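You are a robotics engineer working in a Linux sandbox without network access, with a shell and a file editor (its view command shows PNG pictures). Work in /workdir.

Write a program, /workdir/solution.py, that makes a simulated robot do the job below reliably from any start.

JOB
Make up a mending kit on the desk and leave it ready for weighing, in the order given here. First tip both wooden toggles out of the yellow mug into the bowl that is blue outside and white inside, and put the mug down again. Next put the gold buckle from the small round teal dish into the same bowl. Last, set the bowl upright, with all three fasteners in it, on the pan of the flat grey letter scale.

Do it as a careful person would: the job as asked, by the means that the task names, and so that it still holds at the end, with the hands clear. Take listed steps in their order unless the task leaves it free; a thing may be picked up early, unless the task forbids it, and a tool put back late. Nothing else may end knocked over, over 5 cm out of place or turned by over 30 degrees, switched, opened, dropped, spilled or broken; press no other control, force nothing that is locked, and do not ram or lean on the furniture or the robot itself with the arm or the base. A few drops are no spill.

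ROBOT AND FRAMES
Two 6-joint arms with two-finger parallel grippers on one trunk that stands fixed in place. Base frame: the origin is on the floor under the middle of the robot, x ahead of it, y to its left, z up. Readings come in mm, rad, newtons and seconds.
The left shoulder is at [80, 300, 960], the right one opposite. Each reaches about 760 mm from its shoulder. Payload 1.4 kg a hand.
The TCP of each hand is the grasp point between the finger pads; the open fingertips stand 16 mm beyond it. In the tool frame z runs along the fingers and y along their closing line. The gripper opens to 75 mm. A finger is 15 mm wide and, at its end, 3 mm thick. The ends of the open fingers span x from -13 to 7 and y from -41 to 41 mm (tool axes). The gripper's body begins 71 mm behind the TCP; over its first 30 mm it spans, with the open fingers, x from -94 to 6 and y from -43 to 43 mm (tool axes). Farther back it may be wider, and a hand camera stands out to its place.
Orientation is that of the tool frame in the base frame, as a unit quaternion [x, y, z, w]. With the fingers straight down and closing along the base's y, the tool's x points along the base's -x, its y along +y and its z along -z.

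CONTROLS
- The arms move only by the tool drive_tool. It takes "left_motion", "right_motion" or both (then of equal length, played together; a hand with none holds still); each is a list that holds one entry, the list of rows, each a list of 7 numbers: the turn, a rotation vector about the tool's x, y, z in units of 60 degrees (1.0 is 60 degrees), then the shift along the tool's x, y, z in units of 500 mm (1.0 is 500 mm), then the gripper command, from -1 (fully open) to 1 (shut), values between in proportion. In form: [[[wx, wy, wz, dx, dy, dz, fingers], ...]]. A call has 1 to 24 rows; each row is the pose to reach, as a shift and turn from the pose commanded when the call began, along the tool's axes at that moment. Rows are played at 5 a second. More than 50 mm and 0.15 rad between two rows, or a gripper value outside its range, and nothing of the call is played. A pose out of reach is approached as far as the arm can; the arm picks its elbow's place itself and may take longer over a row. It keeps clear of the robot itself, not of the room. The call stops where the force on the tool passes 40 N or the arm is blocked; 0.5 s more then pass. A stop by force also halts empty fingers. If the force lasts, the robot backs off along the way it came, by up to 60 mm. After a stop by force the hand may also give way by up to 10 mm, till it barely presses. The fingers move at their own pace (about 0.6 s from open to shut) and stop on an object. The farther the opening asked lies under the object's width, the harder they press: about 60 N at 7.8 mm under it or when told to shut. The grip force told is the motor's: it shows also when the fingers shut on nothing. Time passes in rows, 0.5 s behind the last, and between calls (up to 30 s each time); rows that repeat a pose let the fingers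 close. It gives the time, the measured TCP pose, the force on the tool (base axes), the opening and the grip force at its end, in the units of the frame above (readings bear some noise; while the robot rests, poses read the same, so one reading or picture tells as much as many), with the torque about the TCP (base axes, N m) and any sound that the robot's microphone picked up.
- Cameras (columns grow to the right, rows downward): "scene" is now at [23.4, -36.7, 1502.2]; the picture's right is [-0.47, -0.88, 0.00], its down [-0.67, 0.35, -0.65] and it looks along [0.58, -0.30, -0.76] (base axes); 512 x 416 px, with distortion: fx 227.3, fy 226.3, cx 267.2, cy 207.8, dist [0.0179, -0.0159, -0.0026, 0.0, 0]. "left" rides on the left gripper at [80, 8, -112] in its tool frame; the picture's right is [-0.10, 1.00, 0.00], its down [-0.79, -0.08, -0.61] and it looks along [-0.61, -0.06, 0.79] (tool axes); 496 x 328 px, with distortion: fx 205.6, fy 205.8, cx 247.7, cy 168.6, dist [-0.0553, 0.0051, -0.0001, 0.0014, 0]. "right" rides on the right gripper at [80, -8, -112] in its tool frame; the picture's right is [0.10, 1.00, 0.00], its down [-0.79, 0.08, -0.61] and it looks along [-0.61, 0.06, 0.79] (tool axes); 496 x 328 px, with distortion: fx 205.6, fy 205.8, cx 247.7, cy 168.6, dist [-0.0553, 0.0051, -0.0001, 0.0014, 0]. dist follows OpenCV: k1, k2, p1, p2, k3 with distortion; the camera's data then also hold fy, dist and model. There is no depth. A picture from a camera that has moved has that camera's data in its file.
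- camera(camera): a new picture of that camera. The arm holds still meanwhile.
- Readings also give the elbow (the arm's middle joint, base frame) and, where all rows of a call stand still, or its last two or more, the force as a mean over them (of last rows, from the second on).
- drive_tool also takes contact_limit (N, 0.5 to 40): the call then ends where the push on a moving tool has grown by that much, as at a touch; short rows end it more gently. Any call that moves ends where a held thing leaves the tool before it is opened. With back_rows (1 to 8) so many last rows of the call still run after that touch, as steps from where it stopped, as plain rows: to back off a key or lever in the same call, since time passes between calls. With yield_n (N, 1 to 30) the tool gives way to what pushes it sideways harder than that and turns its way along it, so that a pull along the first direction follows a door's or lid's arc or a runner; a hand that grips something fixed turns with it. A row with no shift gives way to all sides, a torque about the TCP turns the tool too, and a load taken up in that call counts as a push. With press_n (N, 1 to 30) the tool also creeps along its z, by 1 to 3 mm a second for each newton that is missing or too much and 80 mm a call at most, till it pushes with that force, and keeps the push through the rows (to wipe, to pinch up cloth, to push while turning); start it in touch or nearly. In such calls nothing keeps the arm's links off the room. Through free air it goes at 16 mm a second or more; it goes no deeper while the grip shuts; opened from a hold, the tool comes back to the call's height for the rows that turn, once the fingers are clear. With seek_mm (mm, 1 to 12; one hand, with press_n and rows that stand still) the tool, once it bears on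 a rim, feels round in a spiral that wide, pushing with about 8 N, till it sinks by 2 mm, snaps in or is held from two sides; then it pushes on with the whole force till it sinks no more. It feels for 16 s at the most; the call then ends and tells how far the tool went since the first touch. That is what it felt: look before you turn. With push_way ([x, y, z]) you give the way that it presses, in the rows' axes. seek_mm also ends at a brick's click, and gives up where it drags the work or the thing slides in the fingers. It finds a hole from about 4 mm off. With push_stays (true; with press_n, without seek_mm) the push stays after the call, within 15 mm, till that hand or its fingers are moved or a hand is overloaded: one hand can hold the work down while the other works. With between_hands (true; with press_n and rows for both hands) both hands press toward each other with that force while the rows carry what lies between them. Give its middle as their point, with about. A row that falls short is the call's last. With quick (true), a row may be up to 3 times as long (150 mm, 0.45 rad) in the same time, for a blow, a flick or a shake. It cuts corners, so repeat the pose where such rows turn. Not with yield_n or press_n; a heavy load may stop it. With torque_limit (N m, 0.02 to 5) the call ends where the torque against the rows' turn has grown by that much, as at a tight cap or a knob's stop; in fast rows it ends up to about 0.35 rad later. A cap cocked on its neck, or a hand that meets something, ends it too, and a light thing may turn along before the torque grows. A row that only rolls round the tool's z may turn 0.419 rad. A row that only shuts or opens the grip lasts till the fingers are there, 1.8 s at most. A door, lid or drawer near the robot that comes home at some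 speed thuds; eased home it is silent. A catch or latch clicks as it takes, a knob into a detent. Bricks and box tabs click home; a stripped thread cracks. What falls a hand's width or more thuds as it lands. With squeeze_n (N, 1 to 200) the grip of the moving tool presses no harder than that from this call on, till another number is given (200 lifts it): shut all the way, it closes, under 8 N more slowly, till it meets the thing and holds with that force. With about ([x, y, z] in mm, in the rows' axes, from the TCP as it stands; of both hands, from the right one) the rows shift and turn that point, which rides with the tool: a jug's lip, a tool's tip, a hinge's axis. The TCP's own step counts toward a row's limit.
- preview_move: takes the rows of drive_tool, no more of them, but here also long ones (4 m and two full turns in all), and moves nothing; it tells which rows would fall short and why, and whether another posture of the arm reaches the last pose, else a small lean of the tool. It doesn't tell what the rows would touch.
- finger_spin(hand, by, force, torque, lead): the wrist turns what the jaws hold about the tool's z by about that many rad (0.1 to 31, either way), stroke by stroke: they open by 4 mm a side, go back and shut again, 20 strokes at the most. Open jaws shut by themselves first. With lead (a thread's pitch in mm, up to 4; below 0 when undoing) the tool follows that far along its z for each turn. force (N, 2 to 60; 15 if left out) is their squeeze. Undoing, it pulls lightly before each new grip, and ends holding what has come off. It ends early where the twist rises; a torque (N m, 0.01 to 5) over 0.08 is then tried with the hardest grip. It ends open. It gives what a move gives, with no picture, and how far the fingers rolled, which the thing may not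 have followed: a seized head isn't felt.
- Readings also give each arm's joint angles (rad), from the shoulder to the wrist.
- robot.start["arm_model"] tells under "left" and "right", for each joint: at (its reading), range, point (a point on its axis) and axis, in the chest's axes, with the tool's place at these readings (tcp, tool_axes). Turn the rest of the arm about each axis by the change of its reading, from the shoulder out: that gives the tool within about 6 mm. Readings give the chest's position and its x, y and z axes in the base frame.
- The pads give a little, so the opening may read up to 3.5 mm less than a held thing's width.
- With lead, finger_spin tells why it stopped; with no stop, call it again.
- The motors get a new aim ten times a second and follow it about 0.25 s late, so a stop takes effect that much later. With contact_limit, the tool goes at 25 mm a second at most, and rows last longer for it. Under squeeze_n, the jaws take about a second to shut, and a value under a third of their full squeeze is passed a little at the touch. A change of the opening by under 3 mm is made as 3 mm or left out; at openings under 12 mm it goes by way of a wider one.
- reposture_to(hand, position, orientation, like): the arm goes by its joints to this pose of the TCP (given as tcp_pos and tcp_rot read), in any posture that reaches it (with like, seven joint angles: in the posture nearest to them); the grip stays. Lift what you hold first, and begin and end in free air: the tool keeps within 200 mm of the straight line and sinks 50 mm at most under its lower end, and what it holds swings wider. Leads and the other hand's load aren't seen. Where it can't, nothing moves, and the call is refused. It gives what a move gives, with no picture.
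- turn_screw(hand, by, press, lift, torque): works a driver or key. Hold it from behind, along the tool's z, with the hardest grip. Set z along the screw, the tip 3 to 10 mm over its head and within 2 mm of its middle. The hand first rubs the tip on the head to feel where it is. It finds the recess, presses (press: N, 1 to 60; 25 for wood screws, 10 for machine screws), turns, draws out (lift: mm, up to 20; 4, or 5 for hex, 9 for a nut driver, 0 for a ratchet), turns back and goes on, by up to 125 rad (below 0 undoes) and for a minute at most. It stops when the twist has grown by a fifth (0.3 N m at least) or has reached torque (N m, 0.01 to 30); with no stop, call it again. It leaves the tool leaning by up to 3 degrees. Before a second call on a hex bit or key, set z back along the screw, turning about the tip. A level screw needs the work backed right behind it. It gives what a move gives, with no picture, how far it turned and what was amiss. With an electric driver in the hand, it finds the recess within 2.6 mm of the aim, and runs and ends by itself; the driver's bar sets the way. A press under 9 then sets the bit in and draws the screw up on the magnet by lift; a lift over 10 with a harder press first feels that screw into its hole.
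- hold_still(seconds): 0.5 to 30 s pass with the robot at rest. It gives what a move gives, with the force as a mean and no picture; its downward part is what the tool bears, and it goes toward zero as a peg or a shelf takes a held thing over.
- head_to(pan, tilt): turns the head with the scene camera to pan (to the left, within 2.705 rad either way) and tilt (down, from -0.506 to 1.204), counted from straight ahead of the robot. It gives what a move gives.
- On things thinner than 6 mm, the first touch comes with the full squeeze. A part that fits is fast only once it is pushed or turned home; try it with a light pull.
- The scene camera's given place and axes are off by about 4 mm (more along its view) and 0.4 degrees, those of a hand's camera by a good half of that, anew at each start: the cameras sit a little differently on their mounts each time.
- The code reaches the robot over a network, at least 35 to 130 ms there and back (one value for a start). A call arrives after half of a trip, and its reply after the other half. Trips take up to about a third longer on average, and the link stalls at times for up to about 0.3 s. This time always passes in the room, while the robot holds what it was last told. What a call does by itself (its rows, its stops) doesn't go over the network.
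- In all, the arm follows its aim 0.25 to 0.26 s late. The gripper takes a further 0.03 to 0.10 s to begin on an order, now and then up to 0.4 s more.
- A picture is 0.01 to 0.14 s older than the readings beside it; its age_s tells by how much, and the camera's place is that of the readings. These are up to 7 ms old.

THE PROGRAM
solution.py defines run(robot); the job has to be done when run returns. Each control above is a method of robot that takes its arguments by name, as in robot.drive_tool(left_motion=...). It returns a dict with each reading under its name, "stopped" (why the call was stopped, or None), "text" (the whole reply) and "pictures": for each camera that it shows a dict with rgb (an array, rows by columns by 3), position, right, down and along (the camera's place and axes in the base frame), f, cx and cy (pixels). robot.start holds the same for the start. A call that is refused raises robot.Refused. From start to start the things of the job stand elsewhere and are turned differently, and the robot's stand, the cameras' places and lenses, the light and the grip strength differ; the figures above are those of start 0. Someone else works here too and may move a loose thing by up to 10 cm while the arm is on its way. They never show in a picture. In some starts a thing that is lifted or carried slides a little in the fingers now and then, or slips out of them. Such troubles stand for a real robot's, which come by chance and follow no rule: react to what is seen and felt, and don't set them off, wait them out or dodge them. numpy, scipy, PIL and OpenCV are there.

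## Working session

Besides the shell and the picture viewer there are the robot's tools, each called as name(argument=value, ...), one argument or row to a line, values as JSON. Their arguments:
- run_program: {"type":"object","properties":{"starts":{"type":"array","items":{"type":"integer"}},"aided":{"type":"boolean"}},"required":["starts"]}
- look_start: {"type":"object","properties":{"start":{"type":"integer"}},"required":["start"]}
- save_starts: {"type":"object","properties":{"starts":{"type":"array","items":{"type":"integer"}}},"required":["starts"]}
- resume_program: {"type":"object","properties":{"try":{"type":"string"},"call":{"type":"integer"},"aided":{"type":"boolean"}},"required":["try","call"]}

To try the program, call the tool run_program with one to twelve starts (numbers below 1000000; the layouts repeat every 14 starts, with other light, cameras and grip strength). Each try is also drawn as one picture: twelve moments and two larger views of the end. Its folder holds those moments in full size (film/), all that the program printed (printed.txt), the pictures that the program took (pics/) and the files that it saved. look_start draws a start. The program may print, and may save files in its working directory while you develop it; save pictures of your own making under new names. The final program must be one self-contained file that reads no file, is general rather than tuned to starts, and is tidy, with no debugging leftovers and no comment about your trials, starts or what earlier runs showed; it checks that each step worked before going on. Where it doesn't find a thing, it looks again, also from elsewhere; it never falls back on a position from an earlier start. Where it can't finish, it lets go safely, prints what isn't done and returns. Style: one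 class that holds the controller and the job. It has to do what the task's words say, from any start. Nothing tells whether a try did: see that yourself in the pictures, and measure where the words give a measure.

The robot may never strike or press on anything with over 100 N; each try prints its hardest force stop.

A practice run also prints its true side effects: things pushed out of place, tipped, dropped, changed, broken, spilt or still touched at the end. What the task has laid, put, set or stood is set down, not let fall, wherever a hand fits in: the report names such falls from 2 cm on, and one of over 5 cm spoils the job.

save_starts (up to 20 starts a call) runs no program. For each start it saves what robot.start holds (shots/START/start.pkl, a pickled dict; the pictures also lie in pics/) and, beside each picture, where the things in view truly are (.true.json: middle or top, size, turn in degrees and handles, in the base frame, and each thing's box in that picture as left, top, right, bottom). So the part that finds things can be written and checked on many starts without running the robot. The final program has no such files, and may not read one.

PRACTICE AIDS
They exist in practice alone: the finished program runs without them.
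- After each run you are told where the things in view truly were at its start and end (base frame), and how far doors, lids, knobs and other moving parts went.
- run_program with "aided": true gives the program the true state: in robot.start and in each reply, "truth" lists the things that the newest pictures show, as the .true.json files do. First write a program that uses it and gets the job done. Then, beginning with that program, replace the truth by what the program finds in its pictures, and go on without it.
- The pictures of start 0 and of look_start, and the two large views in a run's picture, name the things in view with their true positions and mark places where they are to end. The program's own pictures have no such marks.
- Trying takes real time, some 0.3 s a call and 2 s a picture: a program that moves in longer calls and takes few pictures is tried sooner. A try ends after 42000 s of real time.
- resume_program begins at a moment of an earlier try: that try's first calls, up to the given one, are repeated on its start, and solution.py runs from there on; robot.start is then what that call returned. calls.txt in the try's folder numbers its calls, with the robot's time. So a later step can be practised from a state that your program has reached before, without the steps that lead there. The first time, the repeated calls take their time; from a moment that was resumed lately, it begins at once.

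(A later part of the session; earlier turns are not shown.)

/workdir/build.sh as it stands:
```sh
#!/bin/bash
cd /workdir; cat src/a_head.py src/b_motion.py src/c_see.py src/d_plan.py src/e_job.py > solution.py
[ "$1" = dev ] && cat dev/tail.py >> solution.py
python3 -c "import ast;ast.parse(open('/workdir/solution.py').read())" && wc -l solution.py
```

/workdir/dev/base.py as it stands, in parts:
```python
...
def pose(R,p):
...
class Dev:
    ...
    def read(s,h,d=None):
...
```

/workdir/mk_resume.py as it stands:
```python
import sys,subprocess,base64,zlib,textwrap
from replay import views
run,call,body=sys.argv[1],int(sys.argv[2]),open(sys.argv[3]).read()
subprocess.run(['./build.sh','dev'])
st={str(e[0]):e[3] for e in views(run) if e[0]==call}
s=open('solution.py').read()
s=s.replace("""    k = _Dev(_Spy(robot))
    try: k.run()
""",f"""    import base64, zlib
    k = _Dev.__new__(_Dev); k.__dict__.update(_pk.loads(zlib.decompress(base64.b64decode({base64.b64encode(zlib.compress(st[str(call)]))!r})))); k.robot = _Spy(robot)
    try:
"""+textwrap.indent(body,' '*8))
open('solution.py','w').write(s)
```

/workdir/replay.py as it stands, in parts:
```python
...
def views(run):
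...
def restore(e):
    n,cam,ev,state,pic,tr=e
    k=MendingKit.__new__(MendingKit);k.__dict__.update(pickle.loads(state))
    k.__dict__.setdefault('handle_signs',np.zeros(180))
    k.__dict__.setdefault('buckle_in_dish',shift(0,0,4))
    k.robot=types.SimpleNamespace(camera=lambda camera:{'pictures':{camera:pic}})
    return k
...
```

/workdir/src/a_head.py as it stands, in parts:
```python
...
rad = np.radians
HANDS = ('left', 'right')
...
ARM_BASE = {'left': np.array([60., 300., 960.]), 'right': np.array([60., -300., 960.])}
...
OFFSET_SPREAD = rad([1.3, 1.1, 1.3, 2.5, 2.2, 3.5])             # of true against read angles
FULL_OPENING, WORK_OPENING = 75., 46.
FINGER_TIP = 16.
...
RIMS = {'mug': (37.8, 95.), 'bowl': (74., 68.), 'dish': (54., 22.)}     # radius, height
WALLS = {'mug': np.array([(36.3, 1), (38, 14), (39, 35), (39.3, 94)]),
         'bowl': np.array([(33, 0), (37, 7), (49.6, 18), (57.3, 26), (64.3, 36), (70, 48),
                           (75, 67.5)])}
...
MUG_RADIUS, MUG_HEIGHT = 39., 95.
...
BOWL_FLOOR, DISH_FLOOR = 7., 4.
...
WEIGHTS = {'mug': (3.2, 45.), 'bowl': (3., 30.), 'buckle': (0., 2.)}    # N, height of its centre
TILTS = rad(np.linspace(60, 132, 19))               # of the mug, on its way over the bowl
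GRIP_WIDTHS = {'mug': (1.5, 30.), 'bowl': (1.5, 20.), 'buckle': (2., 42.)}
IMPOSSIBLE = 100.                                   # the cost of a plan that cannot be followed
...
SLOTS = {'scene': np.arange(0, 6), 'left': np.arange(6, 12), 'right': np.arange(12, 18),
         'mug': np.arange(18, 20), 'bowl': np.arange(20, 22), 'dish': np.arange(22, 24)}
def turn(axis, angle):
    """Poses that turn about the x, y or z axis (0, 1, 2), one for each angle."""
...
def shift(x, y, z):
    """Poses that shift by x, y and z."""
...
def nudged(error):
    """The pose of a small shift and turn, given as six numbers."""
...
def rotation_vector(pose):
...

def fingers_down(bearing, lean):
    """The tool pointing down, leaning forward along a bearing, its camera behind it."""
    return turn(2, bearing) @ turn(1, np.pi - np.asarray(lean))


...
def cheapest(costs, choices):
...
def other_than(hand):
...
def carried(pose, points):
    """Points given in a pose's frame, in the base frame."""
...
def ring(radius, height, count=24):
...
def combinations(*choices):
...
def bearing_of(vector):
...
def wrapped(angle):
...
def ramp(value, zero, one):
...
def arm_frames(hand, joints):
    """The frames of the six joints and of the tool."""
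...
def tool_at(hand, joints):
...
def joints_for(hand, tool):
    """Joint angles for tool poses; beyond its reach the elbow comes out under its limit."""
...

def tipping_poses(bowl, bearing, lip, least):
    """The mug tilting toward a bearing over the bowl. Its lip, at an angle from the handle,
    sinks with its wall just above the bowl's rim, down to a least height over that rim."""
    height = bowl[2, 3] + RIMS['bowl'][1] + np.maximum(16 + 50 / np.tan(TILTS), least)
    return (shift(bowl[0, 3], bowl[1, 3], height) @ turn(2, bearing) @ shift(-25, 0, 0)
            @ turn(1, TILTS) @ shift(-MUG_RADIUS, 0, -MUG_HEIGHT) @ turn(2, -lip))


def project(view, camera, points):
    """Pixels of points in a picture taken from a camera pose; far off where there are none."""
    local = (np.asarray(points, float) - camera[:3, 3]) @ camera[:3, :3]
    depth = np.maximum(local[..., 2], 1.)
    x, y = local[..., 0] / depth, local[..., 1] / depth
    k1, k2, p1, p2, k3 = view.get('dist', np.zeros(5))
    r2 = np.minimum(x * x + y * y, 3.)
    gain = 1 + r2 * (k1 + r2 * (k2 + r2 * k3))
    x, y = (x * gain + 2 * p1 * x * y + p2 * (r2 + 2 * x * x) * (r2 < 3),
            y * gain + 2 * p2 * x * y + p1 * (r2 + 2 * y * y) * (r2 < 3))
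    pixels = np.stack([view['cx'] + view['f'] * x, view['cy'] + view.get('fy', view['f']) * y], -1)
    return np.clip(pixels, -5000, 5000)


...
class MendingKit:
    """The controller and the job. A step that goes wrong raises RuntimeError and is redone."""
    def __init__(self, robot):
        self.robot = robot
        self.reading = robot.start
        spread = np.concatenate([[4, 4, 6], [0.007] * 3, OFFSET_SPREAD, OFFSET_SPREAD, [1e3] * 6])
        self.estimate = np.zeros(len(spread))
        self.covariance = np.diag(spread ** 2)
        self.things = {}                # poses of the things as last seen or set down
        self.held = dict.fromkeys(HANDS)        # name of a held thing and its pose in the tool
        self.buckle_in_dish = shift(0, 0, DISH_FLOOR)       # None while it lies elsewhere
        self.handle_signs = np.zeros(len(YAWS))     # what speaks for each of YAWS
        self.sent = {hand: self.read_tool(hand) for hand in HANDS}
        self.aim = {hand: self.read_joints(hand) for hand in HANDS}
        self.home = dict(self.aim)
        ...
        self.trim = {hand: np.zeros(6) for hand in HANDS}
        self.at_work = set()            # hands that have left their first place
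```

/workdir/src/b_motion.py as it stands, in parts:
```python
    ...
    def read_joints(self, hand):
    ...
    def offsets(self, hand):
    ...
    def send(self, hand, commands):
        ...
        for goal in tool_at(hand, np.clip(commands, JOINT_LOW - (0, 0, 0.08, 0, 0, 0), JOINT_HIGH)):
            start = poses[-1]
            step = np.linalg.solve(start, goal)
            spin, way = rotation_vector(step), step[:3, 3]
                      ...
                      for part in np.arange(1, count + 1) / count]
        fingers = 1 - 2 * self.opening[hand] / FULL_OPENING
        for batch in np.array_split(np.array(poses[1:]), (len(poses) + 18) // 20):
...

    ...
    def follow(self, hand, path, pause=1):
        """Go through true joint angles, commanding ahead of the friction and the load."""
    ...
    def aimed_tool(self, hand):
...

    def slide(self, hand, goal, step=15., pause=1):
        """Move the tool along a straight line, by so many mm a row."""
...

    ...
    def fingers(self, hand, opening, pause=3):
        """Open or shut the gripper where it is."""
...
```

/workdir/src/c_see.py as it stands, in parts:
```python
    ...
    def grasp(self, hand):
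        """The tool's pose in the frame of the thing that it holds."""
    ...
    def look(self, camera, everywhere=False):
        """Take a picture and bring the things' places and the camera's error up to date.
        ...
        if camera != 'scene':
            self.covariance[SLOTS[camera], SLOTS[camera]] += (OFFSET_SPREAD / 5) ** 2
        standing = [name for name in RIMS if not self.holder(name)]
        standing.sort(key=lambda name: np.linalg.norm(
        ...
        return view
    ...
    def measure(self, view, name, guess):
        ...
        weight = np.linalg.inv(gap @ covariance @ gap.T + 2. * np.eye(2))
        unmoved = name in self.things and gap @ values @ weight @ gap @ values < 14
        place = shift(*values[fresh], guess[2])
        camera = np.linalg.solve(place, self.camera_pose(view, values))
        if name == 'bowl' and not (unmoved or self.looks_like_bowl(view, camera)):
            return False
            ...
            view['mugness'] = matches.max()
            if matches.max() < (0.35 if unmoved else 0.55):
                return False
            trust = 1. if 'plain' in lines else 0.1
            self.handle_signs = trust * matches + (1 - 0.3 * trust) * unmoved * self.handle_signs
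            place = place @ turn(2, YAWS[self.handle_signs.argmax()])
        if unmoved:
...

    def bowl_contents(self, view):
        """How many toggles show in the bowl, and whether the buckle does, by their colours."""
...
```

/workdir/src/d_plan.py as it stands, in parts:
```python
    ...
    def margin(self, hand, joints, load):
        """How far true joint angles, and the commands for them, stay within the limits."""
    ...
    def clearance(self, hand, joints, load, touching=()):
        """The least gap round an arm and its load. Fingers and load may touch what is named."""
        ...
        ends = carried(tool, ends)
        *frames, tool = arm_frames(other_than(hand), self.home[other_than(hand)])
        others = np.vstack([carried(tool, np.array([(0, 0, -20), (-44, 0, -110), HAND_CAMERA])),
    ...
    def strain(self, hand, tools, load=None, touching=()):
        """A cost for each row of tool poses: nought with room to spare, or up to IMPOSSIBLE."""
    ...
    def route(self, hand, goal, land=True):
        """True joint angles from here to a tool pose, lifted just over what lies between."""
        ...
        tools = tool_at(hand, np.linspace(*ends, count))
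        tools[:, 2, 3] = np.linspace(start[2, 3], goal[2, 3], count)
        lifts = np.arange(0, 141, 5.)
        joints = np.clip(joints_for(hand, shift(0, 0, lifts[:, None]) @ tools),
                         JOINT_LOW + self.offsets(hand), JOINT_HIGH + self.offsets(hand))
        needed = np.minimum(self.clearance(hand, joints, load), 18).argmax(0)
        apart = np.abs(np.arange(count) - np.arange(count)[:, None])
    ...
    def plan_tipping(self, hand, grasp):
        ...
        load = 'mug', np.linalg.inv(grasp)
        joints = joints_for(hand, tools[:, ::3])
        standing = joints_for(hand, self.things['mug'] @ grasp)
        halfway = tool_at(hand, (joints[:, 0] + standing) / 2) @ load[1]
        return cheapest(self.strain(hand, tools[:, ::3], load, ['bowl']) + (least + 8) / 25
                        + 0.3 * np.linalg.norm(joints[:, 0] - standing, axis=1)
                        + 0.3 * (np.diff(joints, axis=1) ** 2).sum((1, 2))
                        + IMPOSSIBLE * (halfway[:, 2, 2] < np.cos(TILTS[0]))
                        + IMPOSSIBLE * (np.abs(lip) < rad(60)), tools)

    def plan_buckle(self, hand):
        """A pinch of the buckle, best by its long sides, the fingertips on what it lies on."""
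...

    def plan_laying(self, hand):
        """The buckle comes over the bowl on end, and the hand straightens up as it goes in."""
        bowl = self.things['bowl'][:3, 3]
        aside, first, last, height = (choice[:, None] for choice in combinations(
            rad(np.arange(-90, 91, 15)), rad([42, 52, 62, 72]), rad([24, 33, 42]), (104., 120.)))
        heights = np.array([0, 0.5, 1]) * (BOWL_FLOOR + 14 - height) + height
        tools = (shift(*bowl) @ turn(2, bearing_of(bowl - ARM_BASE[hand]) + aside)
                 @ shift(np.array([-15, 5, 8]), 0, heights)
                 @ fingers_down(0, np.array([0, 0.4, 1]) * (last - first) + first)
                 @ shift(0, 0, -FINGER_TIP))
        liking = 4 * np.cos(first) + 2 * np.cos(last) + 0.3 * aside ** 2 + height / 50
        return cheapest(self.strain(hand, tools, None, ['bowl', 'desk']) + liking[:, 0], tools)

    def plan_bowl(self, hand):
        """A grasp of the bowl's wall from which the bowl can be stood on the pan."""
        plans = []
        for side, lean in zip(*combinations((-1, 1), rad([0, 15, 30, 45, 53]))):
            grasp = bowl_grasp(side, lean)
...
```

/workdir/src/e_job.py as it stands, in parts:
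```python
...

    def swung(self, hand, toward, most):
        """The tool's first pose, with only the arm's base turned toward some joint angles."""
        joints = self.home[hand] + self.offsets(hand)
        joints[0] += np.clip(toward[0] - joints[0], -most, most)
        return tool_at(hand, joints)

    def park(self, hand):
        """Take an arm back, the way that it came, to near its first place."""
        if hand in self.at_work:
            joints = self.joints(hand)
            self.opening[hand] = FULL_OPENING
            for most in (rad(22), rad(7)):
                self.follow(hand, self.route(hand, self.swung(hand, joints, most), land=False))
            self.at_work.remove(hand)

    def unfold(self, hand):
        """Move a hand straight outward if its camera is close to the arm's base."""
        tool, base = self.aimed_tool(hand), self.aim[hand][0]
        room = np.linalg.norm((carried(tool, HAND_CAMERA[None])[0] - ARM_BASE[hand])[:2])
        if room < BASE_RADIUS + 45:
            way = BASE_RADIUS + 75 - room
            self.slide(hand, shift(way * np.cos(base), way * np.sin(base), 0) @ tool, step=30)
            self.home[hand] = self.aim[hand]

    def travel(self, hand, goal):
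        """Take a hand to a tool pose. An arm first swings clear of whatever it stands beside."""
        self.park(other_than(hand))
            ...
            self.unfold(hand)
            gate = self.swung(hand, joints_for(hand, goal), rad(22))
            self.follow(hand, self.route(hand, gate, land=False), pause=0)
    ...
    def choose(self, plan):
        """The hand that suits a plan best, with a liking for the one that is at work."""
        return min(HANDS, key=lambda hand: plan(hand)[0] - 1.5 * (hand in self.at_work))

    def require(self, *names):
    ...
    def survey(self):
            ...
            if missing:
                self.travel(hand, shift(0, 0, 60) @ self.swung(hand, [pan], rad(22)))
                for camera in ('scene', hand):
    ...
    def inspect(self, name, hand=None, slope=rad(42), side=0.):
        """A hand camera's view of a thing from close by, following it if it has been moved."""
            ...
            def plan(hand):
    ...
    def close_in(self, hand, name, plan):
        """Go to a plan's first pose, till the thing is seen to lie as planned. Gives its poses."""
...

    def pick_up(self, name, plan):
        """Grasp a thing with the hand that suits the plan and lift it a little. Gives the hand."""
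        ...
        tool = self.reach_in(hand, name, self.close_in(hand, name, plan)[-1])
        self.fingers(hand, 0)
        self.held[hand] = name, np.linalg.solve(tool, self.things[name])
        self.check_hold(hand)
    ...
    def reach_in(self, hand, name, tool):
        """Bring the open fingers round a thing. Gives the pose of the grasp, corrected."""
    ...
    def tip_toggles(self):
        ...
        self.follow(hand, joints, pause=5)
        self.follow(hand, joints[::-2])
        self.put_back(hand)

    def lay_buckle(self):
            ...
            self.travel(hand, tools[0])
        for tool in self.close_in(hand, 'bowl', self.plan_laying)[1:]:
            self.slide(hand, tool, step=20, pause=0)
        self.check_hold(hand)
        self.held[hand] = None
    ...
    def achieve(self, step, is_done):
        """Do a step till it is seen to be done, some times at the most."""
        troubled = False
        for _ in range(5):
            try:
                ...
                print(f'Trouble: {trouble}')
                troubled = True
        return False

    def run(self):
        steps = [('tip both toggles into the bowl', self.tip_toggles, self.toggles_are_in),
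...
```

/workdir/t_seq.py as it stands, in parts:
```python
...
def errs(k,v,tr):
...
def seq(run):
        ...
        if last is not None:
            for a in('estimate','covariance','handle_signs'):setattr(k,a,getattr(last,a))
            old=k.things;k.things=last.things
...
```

View /workdir/runs/023_start133/film.png

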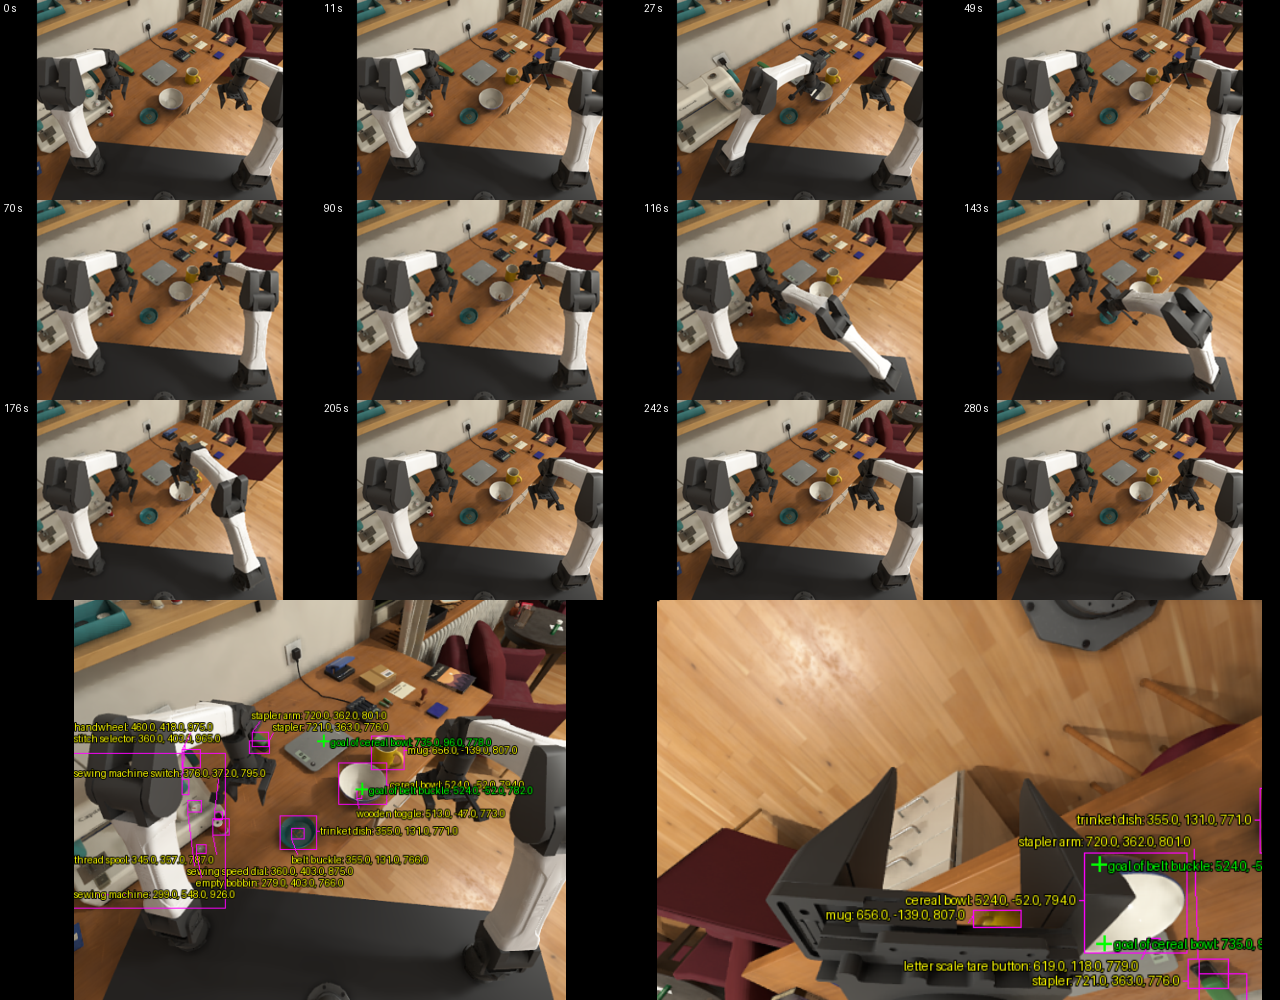

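```bash
cd /workdir && cat > t_off.py <<'E'
from t_seq import *
np.set_printoptions(precision=1,suppress=True,linewidth=200)
run=sys.argv[1];last=int(sys.argv[2])
for e in views(run):
    if e[1]=='scene' or e[2]=='gauge' or e[0]>last:continue
    k=restore(e);a=np.degrees(k.offsets(e[1]));v=k.look(e[1],e[2])
    print(e[0],e[1][0],np.degrees(v['joints']).round(),np.degrees(k.offsets(e[1])),errs(k,v,e[5]))
E
python3 t_off.py 023_start133 105; python3 replay.py 023_start133:4,9,73,75,78,91
```

```text
4 r [ 13.  51.  46.  53.  -9. -16.] [ 0.5  1.   0.7  3.5  1.6 -2.5]  bowl(-7,1) mug(-7,-1)+1
9 r [  1.  40.  85.  11. -39. -34.] [ 0.5  1.   0.5  3.5  1.7 -2.7]  bowl(-18,-9) mug(-20,-7)+149
19 l [-37.  48.  60.  62.  -0.  -0.] [0. 0. 0. 0. 0. 0.] 
22 l [-38.  49.  50.  60.  -0.  -0.] [ 0.2  0.   1.   1.7 -0.4 -2.7]  bowl(-6,-5) mug(-5,-5)+3
24 l [-41.  56.  42.  53. -16. -27.] [ 0.3 -0.   1.   2.1 -0.  -2.3]  bowl(-7,-2) mug(-5,-5)+5
26 l [-34.  56.  44.  51.  16.  32.] [ 0.8  0.1  1.2  1.7  1.  -1.5]  bowl(-4,-3)
31 r [ 12.  48.  50.  48. -11. -14.] [-0.3  1.1  0.4  3.5  1.4 -2.5]  bowl(-4,-3) mug(-5,-7)+3
35 r [  1.  42.  81.  14. -41. -37.] [-0.3  1.1  0.3  3.7  1.  -2.9]  bowl(-16,-12) mug(-17,-12)+151
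39 r [  4.  52.  61.  20. -39. -31.] [-0.1  1.8 -0.9  3.8  2.1 -1.7]  bowl(-6,-7) mug(-8,-10)+3
44 r [  0.  41.  84.  13. -42. -38.] [ 0.4  2.3 -1.7  3.5  2.  -1.6]  bowl(-7,-6) mug(-8,-7)+3
49 r [  4.  49.  79.   8. -39. -35.] [ 0.1  2.1 -1.8  3.7  2.1 -1.1]  bowl(-7,-5) mug(-9,-7)+3
73 r [28. 56. 44. 67. -2.  1.] [ 0.3  2.6 -2.4  5.7  1.6 -2.2]  bowl(-6,-1) dish(-2,-1) mug(-8,-5)+3
75 r [61. 36. 90. 23. 15. 34.] [ 0.2  2.7 -2.4  6.   1.7 -2.7]  bowl(-22,1) dish(-22,3)
78 r [58. 58. 46. 60. -0. 11.] [ 0.8  2.3 -2.1  6.2  1.5 -2.2]  dish(-22,0)
91 r [27. 55. 44. 64. -1.  2.] [-0.   2.3 -2.1  5.9  1.5 -2.4]  bowl(-6,-3) dish(-3,-1)
93 r [ 26.  51.  49.  60. -16. -43.] [ 0.3  2.4 -2.1  5.4  1.6 -2.8]  bowl(-6,-2) dish(-3,-2) mug(-8,-5)+5
96 r [30. 51. 48. 61. 13. 48.] [-0.   2.3 -2.1  5.6  1.5 -2.5]  bowl(-7,-2) mug(-7,-5)+5
98 r [56. 33. 97. 14. -1.  2.] [-0.   2.4 -2.1  6.1  2.  -3.3]  dish(-19,-0)
103 r [57. 59. 44. 60. -1.  9.] [ 0.3  2.3 -2.   6.4  1.6 -3.3]  dish(-17,-3)
023_start133 4 {'bowl', 'mug'}
023_start133 9 {'bowl', 'mug'}
023_start133 73 {'dish', 'bowl', 'mug'}
023_start133 75 {'dish', 'bowl'}
023_start133 78 {'dish'}
023_start133 91 {'dish', 'bowl'}
```

View /workdir/v/a.png

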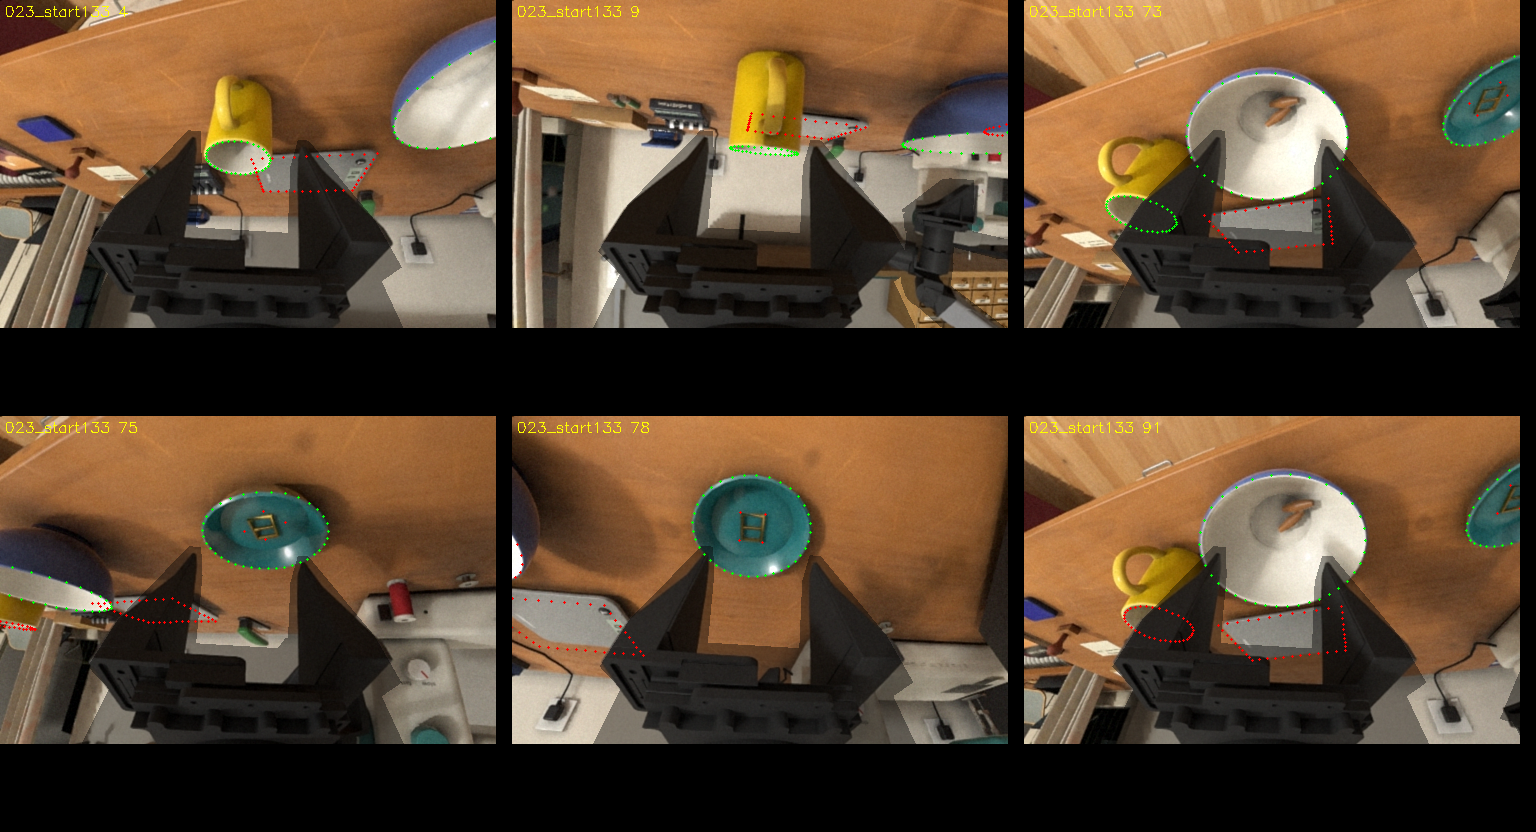

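```bash
cd /workdir && cat > /tmp/body.py <<'E'
h='right';rng=np.random.default_rng(0);R=[]
k.travel(h,shift(430,-20,900)@fingers_down(0.6,rad(25)))
while len(R)<260:
    p=rng.uniform((280,90,790),(620,260,930));T=shift(*p)@fingers_down(bearing_of(p-ARM_BASE[h])+rng.uniform(-1.2,1.2),rng.uniform(0,1.2))
    q=joints_for(h,T)
    if k.margin(h,q+k.offsets(h),None)<0.08:continue
    k.things={};g=k.clearance(h,q,None,['desk'])
    if not -25<g<45:continue
    st=np.linalg.solve(k.sent[h],T)
    r=k.robot.preview_move(right_motion=[[[*map(float,rotation_vector(st)/rad(60)),*map(float,st[:3,3]/500),-1.]]])
    R.append((q,r['text']))
_pk.dump((R,k.read_joints('left')),open('prev.pkl','wb'))
print(R[0][1][:300])
E
python3 mk_resume.py 023_start133 1 /tmp/body.py
```

```text
1476 solution.py
```

resume_program(
  try="023_start133",
  call=1,
  aided=true,
)

```text
start 133: the program ran to its end; ended at 35 s after 262 calls; force stops 0; side effects: none; picture: runs/024_start133/film.png
truly, at the start (base frame, mm): mug middle [656.0, -133.0, 807.0], turned -129.0 degrees; cereal bowl middle [461.0, 7.0, 794.0], turned -136.0 degrees; belt buckle middle [355.0, 131.0, 766.0], turned -129.0 degrees; letter scale pan top [735.0, 96.0, 778.0], turned -129.0 degrees; sewing speed dial middle [360.0, 403.0, 875.0], turned to 0.0 degrees (shut 0.0, open 70.0); sewing machine switch middle [376.0, 372.0, 795.0], turned to -0.0 degrees (shut 0.0, open 20.0); thread spool middle [345.0, 357.0, 787.0], turned -86.0 degrees; stitch selector middle [360.0, 403.0, 965.0], turned to 0.0 degrees (shut 0.0, open 70.0); handwheel middle [460.0, 418.0, 975.0], turned to -0.0 degrees (shut 0.0, open 360.0); empty bobbin middle [279.0, 403.0, 766.0], turned -129.0 degrees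; trinket dish middle [355.0, 131.0, 771.0], turned -129.0 degrees; sewing machine middle [299.0, 548.0, 926.0], turned -39.0 degrees; letter scale tare button middle [619.0, 118.0, 779.0], slid to -0.0 (shut 0.0, open 2.0); stapler middle [721.0, 363.0, 776.0], turned -119.0 degrees; stapler arm middle [720.0, 362.0, 801.0], turned to -0.0 degrees (shut 0.0, open 9.0); bobbin cover middle [149.0, 576.0, 830.0], slid to 0.0 (shut 0.0, open 28.0)
truly, at the end (base frame, mm): mug middle [656.0, -133.0, 807.0], turned -129.0 degrees; cereal bowl middle [461.0, 7.0, 794.0], turned -136.0 degrees; belt buckle middle [355.0, 131.0, 766.0], turned -129.0 degrees; letter scale pan top [735.0, 96.0, 778.0], turned -129.0 degrees; sewing speed dial middle [360.0, 403.0, 875.0], turned to 0.0 degrees (shut 0.0, open 70.0); sewing machine switch middle [376.0, 372.0, 795.0], turned to -0.0 degrees (shut 0.0, open 20.0); thread spool middle [345.0, 357.0, 787.0], turned -86.0 degrees; stitch selector middle [360.0, 403.0, 965.0], turned to 0.0 degrees (shut 0.0, open 70.0); handwheel middle [460.0, 418.0, 975.0], turned to -0.0 degrees (shut 0.0, open 360.0); empty bobbin middle [279.0, 403.0, 766.0], turned -129.0 degrees; trinket dish middle [355.0, 131.0, 771.0], turned -129.0 degrees; sewing machine middle [299.0, 548.0, 926.0], turned -39.0 degrees; letter scale tare button middle [619.0, 118.0, 779.0], slid to -0.0 (shut 0.0, open 2.0); stapler middle [721.0, 363.0, 776.0], turned -119.0 degrees; stapler arm middle [720.0, 362.0, 801.0], turned to -0.0 degrees (shut 0.0, open 9.0); letter scale middle [721.0, 107.0, 769.0], turned -129.0 degrees
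truly, parts that move: sewing speed dial turns from 0 (shut) to 70 (open) degrees: 0 at the start, 0 to 0 on the way, 0 at the end; sewing machine switch turns from 0 (shut) to 20 (open) degrees: -0 at the start, -0 to -0 on the way, -0 at the end; stitch selector turns from 0 (shut) to 70 (open) degrees: 0 at the start, 0 to 0 on the way, 0 at the end; handwheel turns from 0 (shut) to 360 (open) degrees: -0 at the start, -0 to -0 on the way, -0 at the end; letter scale tare button slides from 0 (shut) to 2 (open) mm: -0 at the start, -0 to -0 on the way, -0 at the end; stapler arm turns from 0 (shut) to 9 (open) degrees: -0 at the start, -0 to -0 on the way, -0 at the end; bobbin cover slides from 0 (shut) to 28 (open) mm: 0 at the start, 0 to 0 on the way, 0 at the end
every row is in reach
```

```bash
cd /workdir && cat > t_keep.py <<'E'
from replay import *
import collections,re
R,ql=pickle.load(open('runs/024_start133/prev.pkl','rb'))
print(collections.Counter(re.sub(r'[\d.]+','#',t)[:90] for q,t in R).most_common(4))
Q=np.array([q for q,t in R]);bad=np.array(['other arm' in t for q,t in R])
k=restore(views('023_start133')[0]);k.things={}
def rep(name,g):print(name,'bad max %.0f'%g[bad].max(),'good min %.0f'%g[~bad].min(),'good under bad max',(g[~bad]<g[bad].max()).sum(),'of',(~bad).sum())
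rep('now',k.clearance('right',Q,None,['desk']))
def pts(h,q,P):
    *f,t=arm_frames(h,q);return np.concatenate([carried(t,np.array(P,float)),f[3][...,None,:3,3],f[4][...,None,:3,3]],-2)
for P in ([(0,0,0),(0,0,-50),(-44,0,-100)],[(0,0,0),(-22,0,-50),(-44,0,-100),(50,0,-100)],[(-44,0,0),(-44,0,-50),(-44,0,-100)],[(0,0,0),(0,0,-50),(0,0,-100)],[(0,0,-20),(-10,0,-60),(-44,0,-100),(40,0,-110)],[(0,0,-40),(-44,0,-100)]):
    a,b=pts('right',Q,P),pts('left',ql,P)
    rep(str(P),np.linalg.norm(a[:,:,None]-b,axis=-1).min((1,2)))
E
python3 t_keep.py
```

```text
[('every row is in reach', 251), ("right hand would fall short: row # (row #: the arm would meet the robot's body; short by #", 7), ('right hand would fall short: row # (row #: the arm would meet the other arm; short by # mm', 2)]
now bad max 10 good min -24 good under bad max 111 of 258
[(0, 0, 0), (0, 0, -50), (-44, 0, -100)] bad max 116 good min 52 good under bad max 52 of 258
[(0, 0, 0), (-22, 0, -50), (-44, 0, -100), (50, 0, -100)] bad max 99 good min 52 good under bad max 33 of 258
[(-44, 0, 0), (-44, 0, -50), (-44, 0, -100)] bad max 127 good min 53 good under bad max 85 of 258
[(0, 0, 0), (0, 0, -50), (0, 0, -100)] bad max 116 good min 52 good under bad max 51 of 258
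[(0, 0, -20), (-10, 0, -60), (-44, 0, -100), (40, 0, -110)] bad max 113 good min 69 good under bad max 36 of 258
[(0, 0, -40), (-44, 0, -100)] bad max 148 good min 88 good under bad max 81 of 258
```

```bash
cd /workdir && ls runs/012_start113 runs/016_start113; grep -l -i "side effects" runs/*/* 2>/dev/null | head -3; cat runs/012_start113/printed.txt runs/012_start117/printed.txt; python3 t_loss.py 012_start113 012_start117 010_start8
```

```text
runs/012_start113:
calls.txt
film.png
log.pkl
log.txt
printed.txt
solution.py
views.pkl

runs/016_start113:
calls.txt
film
film.png
log.pkl
log.txt
pics
printed.txt
solution.py
views.pkl
Trouble: the left arm stopped: stopped in row 18 (left hand): the held thing left the tool; the commanded pose is now the measured one
The mending kit stands on the scale.
Trouble: the right arm stopped: stopped in row 15 (right hand): the held thing left the tool; the commanded pose is now the measured one
The mending kit stands on the scale.
012_start113 47 stopped in row 18 
   45 belt buckle 3 t 82.6 tcp [340. 108. 780.] lean 3 w 23.2 g 58.4 [-1. -2. 14.] 766.0 0
   46 belt buckle 7 t 84.5 tcp [340. 108. 804.] lean 3 w 23.2 g 59.0 [-1. -2. 15.] 789.0 0
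   47 belt buckle 19 t 88.5 tcp [459. -68. 867.] lean 24 w 0.0 g 45.6 [17.  0. 90.] 777.0 22
012_start117 51 stopped in row 15 
   48 belt buckle 3 t 81.1 tcp [375.  39. 782.] lean 2 w 23.2 g 57.2 [ 4. -6. 16.] 766.0 0
   49 belt buckle 7 t 83.1 tcp [373.  35. 801.] lean 1 w 23.2 g 57.0 [ 3. -6. 17.] 784.0 2
   50 belt buckle 2 t 84.0 tcp [377.  36. 806.] lean 1 w 23.2 g 56.6 [ 4. -6. 17.] 789.0 1
   51 belt buckle 18 t 87.9 tcp [ 488. -130.  871.] lean 15 w 0.0 g 40.8 [29. 12. 92.] 774.0 18
010_start8 49 stopped in row 9 (
   43 belt buckle 3 t 76.8 tcp [352.  88. 780.] lean 7 w 23.0 g 56.8 [ 0. 17. 14.] 766.0 0
   44 belt buckle 7 t 78.8 tcp [348.  84. 799.] lean 6 w 23.0 g 57.1 [ 1. 16. 15.] 784.0 2
   45 belt buckle 2 t 79.8 tcp [352.  87. 808.] lean 7 w 23.0 g 56.9 [ 1. 16. 15.] 793.0 1
   46 belt buckle 19 t 84.2 tcp [ 494. -119.  867.] lean 11 w 23.0 g 57.1 [ 2.  7. 12.] 855.0 4
   48 belt buckle 2 t 85.4 tcp [ 494. -118.  867.] lean 11 w 23.0 g 57.2 [ 3.  7. 12.] 855.0 4
   49 belt buckle 15 t 88.0 tcp [ 494. -118.  824.] lean 12 w 0.0 g 39.4 [14. 21. 47.] 775.0 27
```

```bash
cd /workdir && cp -r src src_ctx6a && python3 - <<'E'
def sub(f,pairs):
    s=open(f).read()
    for a,b in pairs:
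        assert s.count(a)==1,(f,a,s.count(a))
        s=s.replace(a,b)
    open(f,'w').write(s)
def between(f,a,b):
    s=open(f).read();i=s.index(a);return s[i:s.index(b,i)]
f='src/a_head.py'
sub(f,[("TILTS = rad(np.linspace(60, 132, 19))               # of the mug, on its way over the bowl",
        "TILTS = rad(np.r_[0:96:8, 96:133:4])                # of the mug, on its way over the bowl"),
 (between(f,'def tipping_poses','def project'),'''def tipping_poses(bowl, bearing, lip, least):
    """The mug, upright beside the bowl at first, tilting toward a bearing round the bowl's rim.
    Its lip, at an angle from the handle, sinks to a least height over that rim."""
    ahead = np.minimum(78 * TILTS / rad(60) - 103, -25)
    height = RIMS['bowl'][1] + np.clip(16 + 50 * np.tan(np.pi / 2 - TILTS), least, 55)
    return (shift(*bowl[:3, 3]) @ turn(2, bearing) @ shift(ahead, 0, height) @ turn(1, TILTS)
            @ shift(-MUG_RADIUS, 0, -MUG_HEIGHT) @ turn(2, -lip))


'''),
 ("        self.at_work = set()            # hands that have left their first place",
  "        self.looked_from = dict(self.aim)\n        self.at_work = set()            # hands that have left their first place\n        self.mishaps = dict.fromkeys(HANDS, 0)      # how often a hand has failed in this step"),
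])
f='src/b_motion.py'
sub(f,[(between(f,'    def slide','    def lag'),'''    def slide(self, hand, *goals, step=15., pause=1):
        """Move the tool along straight lines, by so many mm a row."""
        poses = [self.aimed_tool(hand)]
        for goal in goals:
            poses += straight_line(poses[-1], goal, step, step / 300)
        self.follow(hand, joints_for(hand, np.array(poses[1:])), pause)

'''),
 (between(f,'            start = poses[-1]\n','        fingers = 1 - 2'),"            poses += straight_line(poses[-1], goal, 48, 0.145)\n"),
])
sub('src/a_head.py',[('def fingers_down(','''def straight_line(start, goal, longest, widest):
    """Poses that lead from a start to a goal, in steps of a longest shift and a widest turn."""
    change = np.linalg.solve(start, goal)
    whole = np.r_[change[:3, 3], rotation_vector(change)]
    count = int(max(np.linalg.norm(whole[:3]) / longest, np.linalg.norm(whole[3:]) / widest)) + 1
    return [start @ nudged(whole * (i + 1) / count) for i in range(count)]


def fingers_down(''')])
f='src/c_see.py'
sub(f,[("""            self.covariance[SLOTS[camera], SLOTS[camera]] += (OFFSET_SPREAD / 5) ** 2
""","""            change = np.linalg.norm(view['joints'] - self.looked_from[camera])
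            drift = OFFSET_SPREAD * (0.15 + 0.3 * min(change, 1))
            self.covariance[SLOTS[camera], SLOTS[camera]] += drift ** 2
            self.looked_from[camera] = view['joints']
"""),
("""        unmoved = name in self.things and gap @ values @ weight @ gap @ values < 14
""","""        nearby = name in self.things and np.linalg.norm(gap @ values) < 25
        unmoved = name in self.things and gap @ values @ weight @ gap @ values < 14
"""),
("not (unmoved or self.looks_like_bowl","not (nearby or self.looks_like_bowl"),
("(0.35 if unmoved else 0.55)","(0.35 if nearby else 0.55)"),
("""            self.handle_signs = trust * matches + (1 - 0.3 * trust) * unmoved * self.handle_signs
""","""            kept = 1 - trust * (0.3 if nearby else 1)
            self.handle_signs = trust * matches + kept * self.handle_signs
""")])
f='src/d_plan.py'
sub(f,[("arm_frames(other_than(hand), self.home[other_than(hand)])","arm_frames(other_than(hand), self.resting(other_than(hand)))"),
("""        tools[:, 2, 3] = np.linspace(start[2, 3], goal[2, 3], count)
""","""        tools[:, 2, 3] = np.linspace(start[2, 3], goal[2, 3], count)
        if load and load[0] in WALLS:
            level = Rotation.from_rotvec(np.cross((tools @ load[1])[:, :3, 2], (0, 0, 1)))
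            tools[1:-1, :3, :3] = (level.as_matrix() @ tools[:, :3, :3])[1:-1]
"""),
(between(f,"        joints = joints_for(hand, tools[:, ::3])","    def plan_buckle"),'''        joints = joints_for(hand, tools[:, ::3])
        lifted = joints_for(hand, shift(0, 0, 40) @ self.things['mug'] @ grasp)
        halfway = self.clearance(hand, (joints[:, 0] + lifted) / 2, load, ['desk', 'scale'])
        return cheapest(self.strain(hand, tools[:, ::3], load, ['bowl']) + (least + 8) / 25
                        + 0.3 * np.linalg.norm(joints[:, 0] - lifted, axis=1)
                        + 0.3 * (np.diff(joints, axis=1) ** 2).sum((1, 2))
                        + 1.5 * ramp(halfway, 18, 0) + IMPOSSIBLE * (np.abs(lip) < rad(60)), tools)

'''),
(between(f,"    def plan_laying","    def plan_bowl"),'''    def plan_laying(self, hand):
        """From beside the bowl, the buckle goes over the rim on end and down to the floor."""
        bowl = self.things['bowl'][:3, 3]
        aside, first, last, height, side = (choice[:, None] for choice in combinations(
            rad(np.arange(-90, 91, 15)), rad([42, 52, 62, 72]), rad([28, 38, 48]), (104., 120.),
            rad([-60, -30, 0, 30, 60])))
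        heights = np.array([0, 0, 0.5, 1]) * (BOWL_FLOOR + 15 - height) + height
        tools = (shift(*bowl) @ turn(2, bearing_of(bowl - ARM_BASE[hand]) + aside)
                 @ shift(np.array([0, -10, 8, 12]), 0, heights)
                 @ fingers_down(0, np.array([0, 0, 0.5, 1]) * (last - first) + first)
                 @ shift(0, 0, -FINGER_TIP))
        beside = bearing_of(self.things['buckle'][:3, 3] - bowl) + side[:, 0]
        tools[:, 0] = shift(105 * np.cos(beside), 105 * np.sin(beside), 0) @ tools[:, 0]
        liking = 4 * np.cos(first) + 3 * np.cos(last) + 0.3 * aside ** 2 + height / 50 + side ** 2
        return cheapest(self.strain(hand, tools, None, ['bowl', 'desk']) + liking[:, 0], tools)

'''),
])
f='src/e_job.py'
sub(f,[(between(f,"    def swung","    def unfold"),'''    def swung(self, hand, toward, most):
        """An arm's first joint angles, with only its base turned toward some others."""
        joints = self.home[hand] + self.offsets(hand)
        joints[0] += np.clip(toward[0] - joints[0], -most, most)
        return joints

    def resting(self, hand):
        """The joint angles at which an arm waits, or will wait once it is parked."""
        return self.swung(hand, self.joints(hand), rad(7))

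    def gate(self, hand, toward):
        """The pose through which a hand comes and goes, clear of whatever it waits beside."""
        return tool_at(hand, self.swung(hand, toward, rad(22)))

    def park(self, hand):
        """Take an arm back, the way that it came, to near its first place."""
        if hand in self.at_work:
            self.opening[hand] = FULL_OPENING
            for goal in self.gate(hand, self.joints(hand)), tool_at(hand, self.resting(hand)):
                self.follow(hand, self.route(hand, goal, land=False))
            self.at_work.remove(hand)

'''),
('''"""Take a hand to a tool pose. An arm first swings clear of whatever it stands beside."""''','''"""Take a hand to a tool pose, and the other one out of its way."""'''),
("gate = self.swung(hand, joints_for(hand, goal), rad(22))","gate = self.gate(hand, joints_for(hand, goal))"),
("self.swung(hand, [pan], rad(22))","self.gate(hand, [pan])"),
("""        return min(HANDS, key=lambda hand: plan(hand)[0] - 1.5 * (hand in self.at_work))
""","""        return min(HANDS, key=lambda hand: (plan(hand)[0] + self.mishaps[hand]
                                            - 1.5 * (hand in self.at_work)))
"""),
(between(f,"    def pick_up","        self.fingers(hand, 0)\n        self.held[hand] = name"),'''    def approach(self, name, plan):
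        """Look at a thing from close by and bring the hand that suits the plan before it.
        Gives that hand and the pose of its grasp."""
        for _ in range(3):
            hand = self.choose(plan)
            tool = plan(hand)[1][-1]
            side = bearing_of(tool[:, 2] - tool[:, 0]) - bearing_of(tool[:3, 3] - ARM_BASE[hand])
            self.inspect(name, hand, side=np.clip(wrapped(side) / 2, -0.5, 0.5))
            if self.choose(plan) != hand:
                hand = other_than(hand)
                self.inspect(name, hand)
            inspected, self.opening[hand] = self.things[name], FULL_OPENING
            tools = self.close_in(hand, name, plan)
            if np.linalg.norm((self.things[name] - inspected)[:3, 3]) < 25:
                return hand, tools[-1]
        raise RuntimeError(f'the {name} does not stay in its place')

    def pick_up(self, name, plan):
        """Grasp a thing and lift it a little. Gives the hand that holds it."""
        hand, tool = self.approach(name, plan)
        tool = self.reach_in(hand, name, tool)
'''),
("        self.follow(hand, joints[::-2])\n","        self.follow(hand, np.vstack([joints[:12:-2], joints[12::-1]]))\n"),
("""        for tool in self.close_in(hand, 'bowl', self.plan_laying)[1:]:
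            self.slide(hand, tool, step=20, pause=0)
""","""        self.slide(hand, *self.close_in(hand, 'bowl', self.plan_laying)[1:], step=22, pause=0)
"""),
("""        troubled = False
        for _ in range(5):""","""        troubled, self.mishaps = False, dict.fromkeys(HANDS, 0)
        for _ in range(6):"""),
("""                troubled = True
""","""                troubled = True
                for hand in self.at_work:
                    self.mishaps[hand] += 1
"""),
])
sub('replay.py',[("    k.robot=types","    k.__dict__.setdefault('looked_from',dict(k.home));k.__dict__.setdefault('mishaps',dict.fromkeys(HANDS,0))\n    k.robot=types")])
sub('t_seq.py',[("'handle_signs'):","'handle_signs','looked_from'):")])
open('ed.py','w').write('''def sub(f,pairs):
    s=open(f).read()
    for a,b in pairs:
        assert s.count(a)==1,(f,a,s.count(a))
        s=s.replace(a,b)
    open(f,'w').write(s)
def between(f,a,b):
    s=open(f).read();i=s.index(a);return s[i:s.index(b,i)]
''')
sub('t_mock.py',[("    def bowl_contents","""    def close_in(s,h,n,p):
        t=MendingKit.close_in(s,h,n,p)
        if s.held[h] and s.held[h][0]=='mug':
            m=t@s.held[h][1];s.o+=' {tip cost %.1f lipz %.0f way %.0f}'%(p(h)[0],carried(m[-1],ring(39,95))[:,2].min()-760,np.linalg.norm((m[0]-s.things['mug'])[:2,3]))
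        return t
    def bowl_contents""")])
E
python3 t_mock.py | grep -v "stands on"
```

```text
0  [22,25] [28,24] mug:right [-0,1,z90] {tip cost 7.8 lipz 60 way 341} [15,1,z93] [21,23] [22,20] [40,19] buckle:right (grasp 0.0 up 4 [45.] z65 lay [72. 72. 55. 38.]) [22,18,z62] [18,14,z105] [20,20] [33,21] [35,20] bowl:right [14,7,z36] [45,12] 92 527 2.8s
1  [22,18] [23,18] mug:right [17,4,z30] {tip cost 5.8 lipz 108 way 88} [22,4,z30] [22,16] [34,15] [39,15] buckle:left (grasp 0.0 up 4 [55.] z77 lay [72. 72. 55. 38.]) [23,16,z75] [18,12,z104] [18,8] [25,8] [25,21] bowl:left [13,8,z66] [20,4] 89 478 2.6s
2  [21,22] [22,22] mug:right [16,5,z29] {tip cost 6.0 lipz 108 way 103} [21,5,z30] [18,19] [22,19] [30,11] buckle:right (grasp 10.0 up 4 [45.] z64 lay [72. 72. 55. 38.]) [23,11,z60] [23,13,z110] [19,19] [34,19] [27,15] bowl:right [13,5,z36] [35,10] 93 490 2.5s
Trouble: the left hand cannot get at the mugTraceback (most recent call last):
  File "/workdir/t_mock.py", line 47, in <module>
    k=kit(s);t0=time.time();k.run();print(s,k.o,k.robot.n,k.robot.rows,f'{time.time()-t0:.1f}s')
                            ~~~~~^^
  File "<string>", line 1395, in run
  File "<string>", line 1375, in achieve
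  File "<string>", line 1305, in let_go
  File "<string>", line 406, in anchor
AttributeError: 'Mock' object has no attribute 'reposture_to'
```

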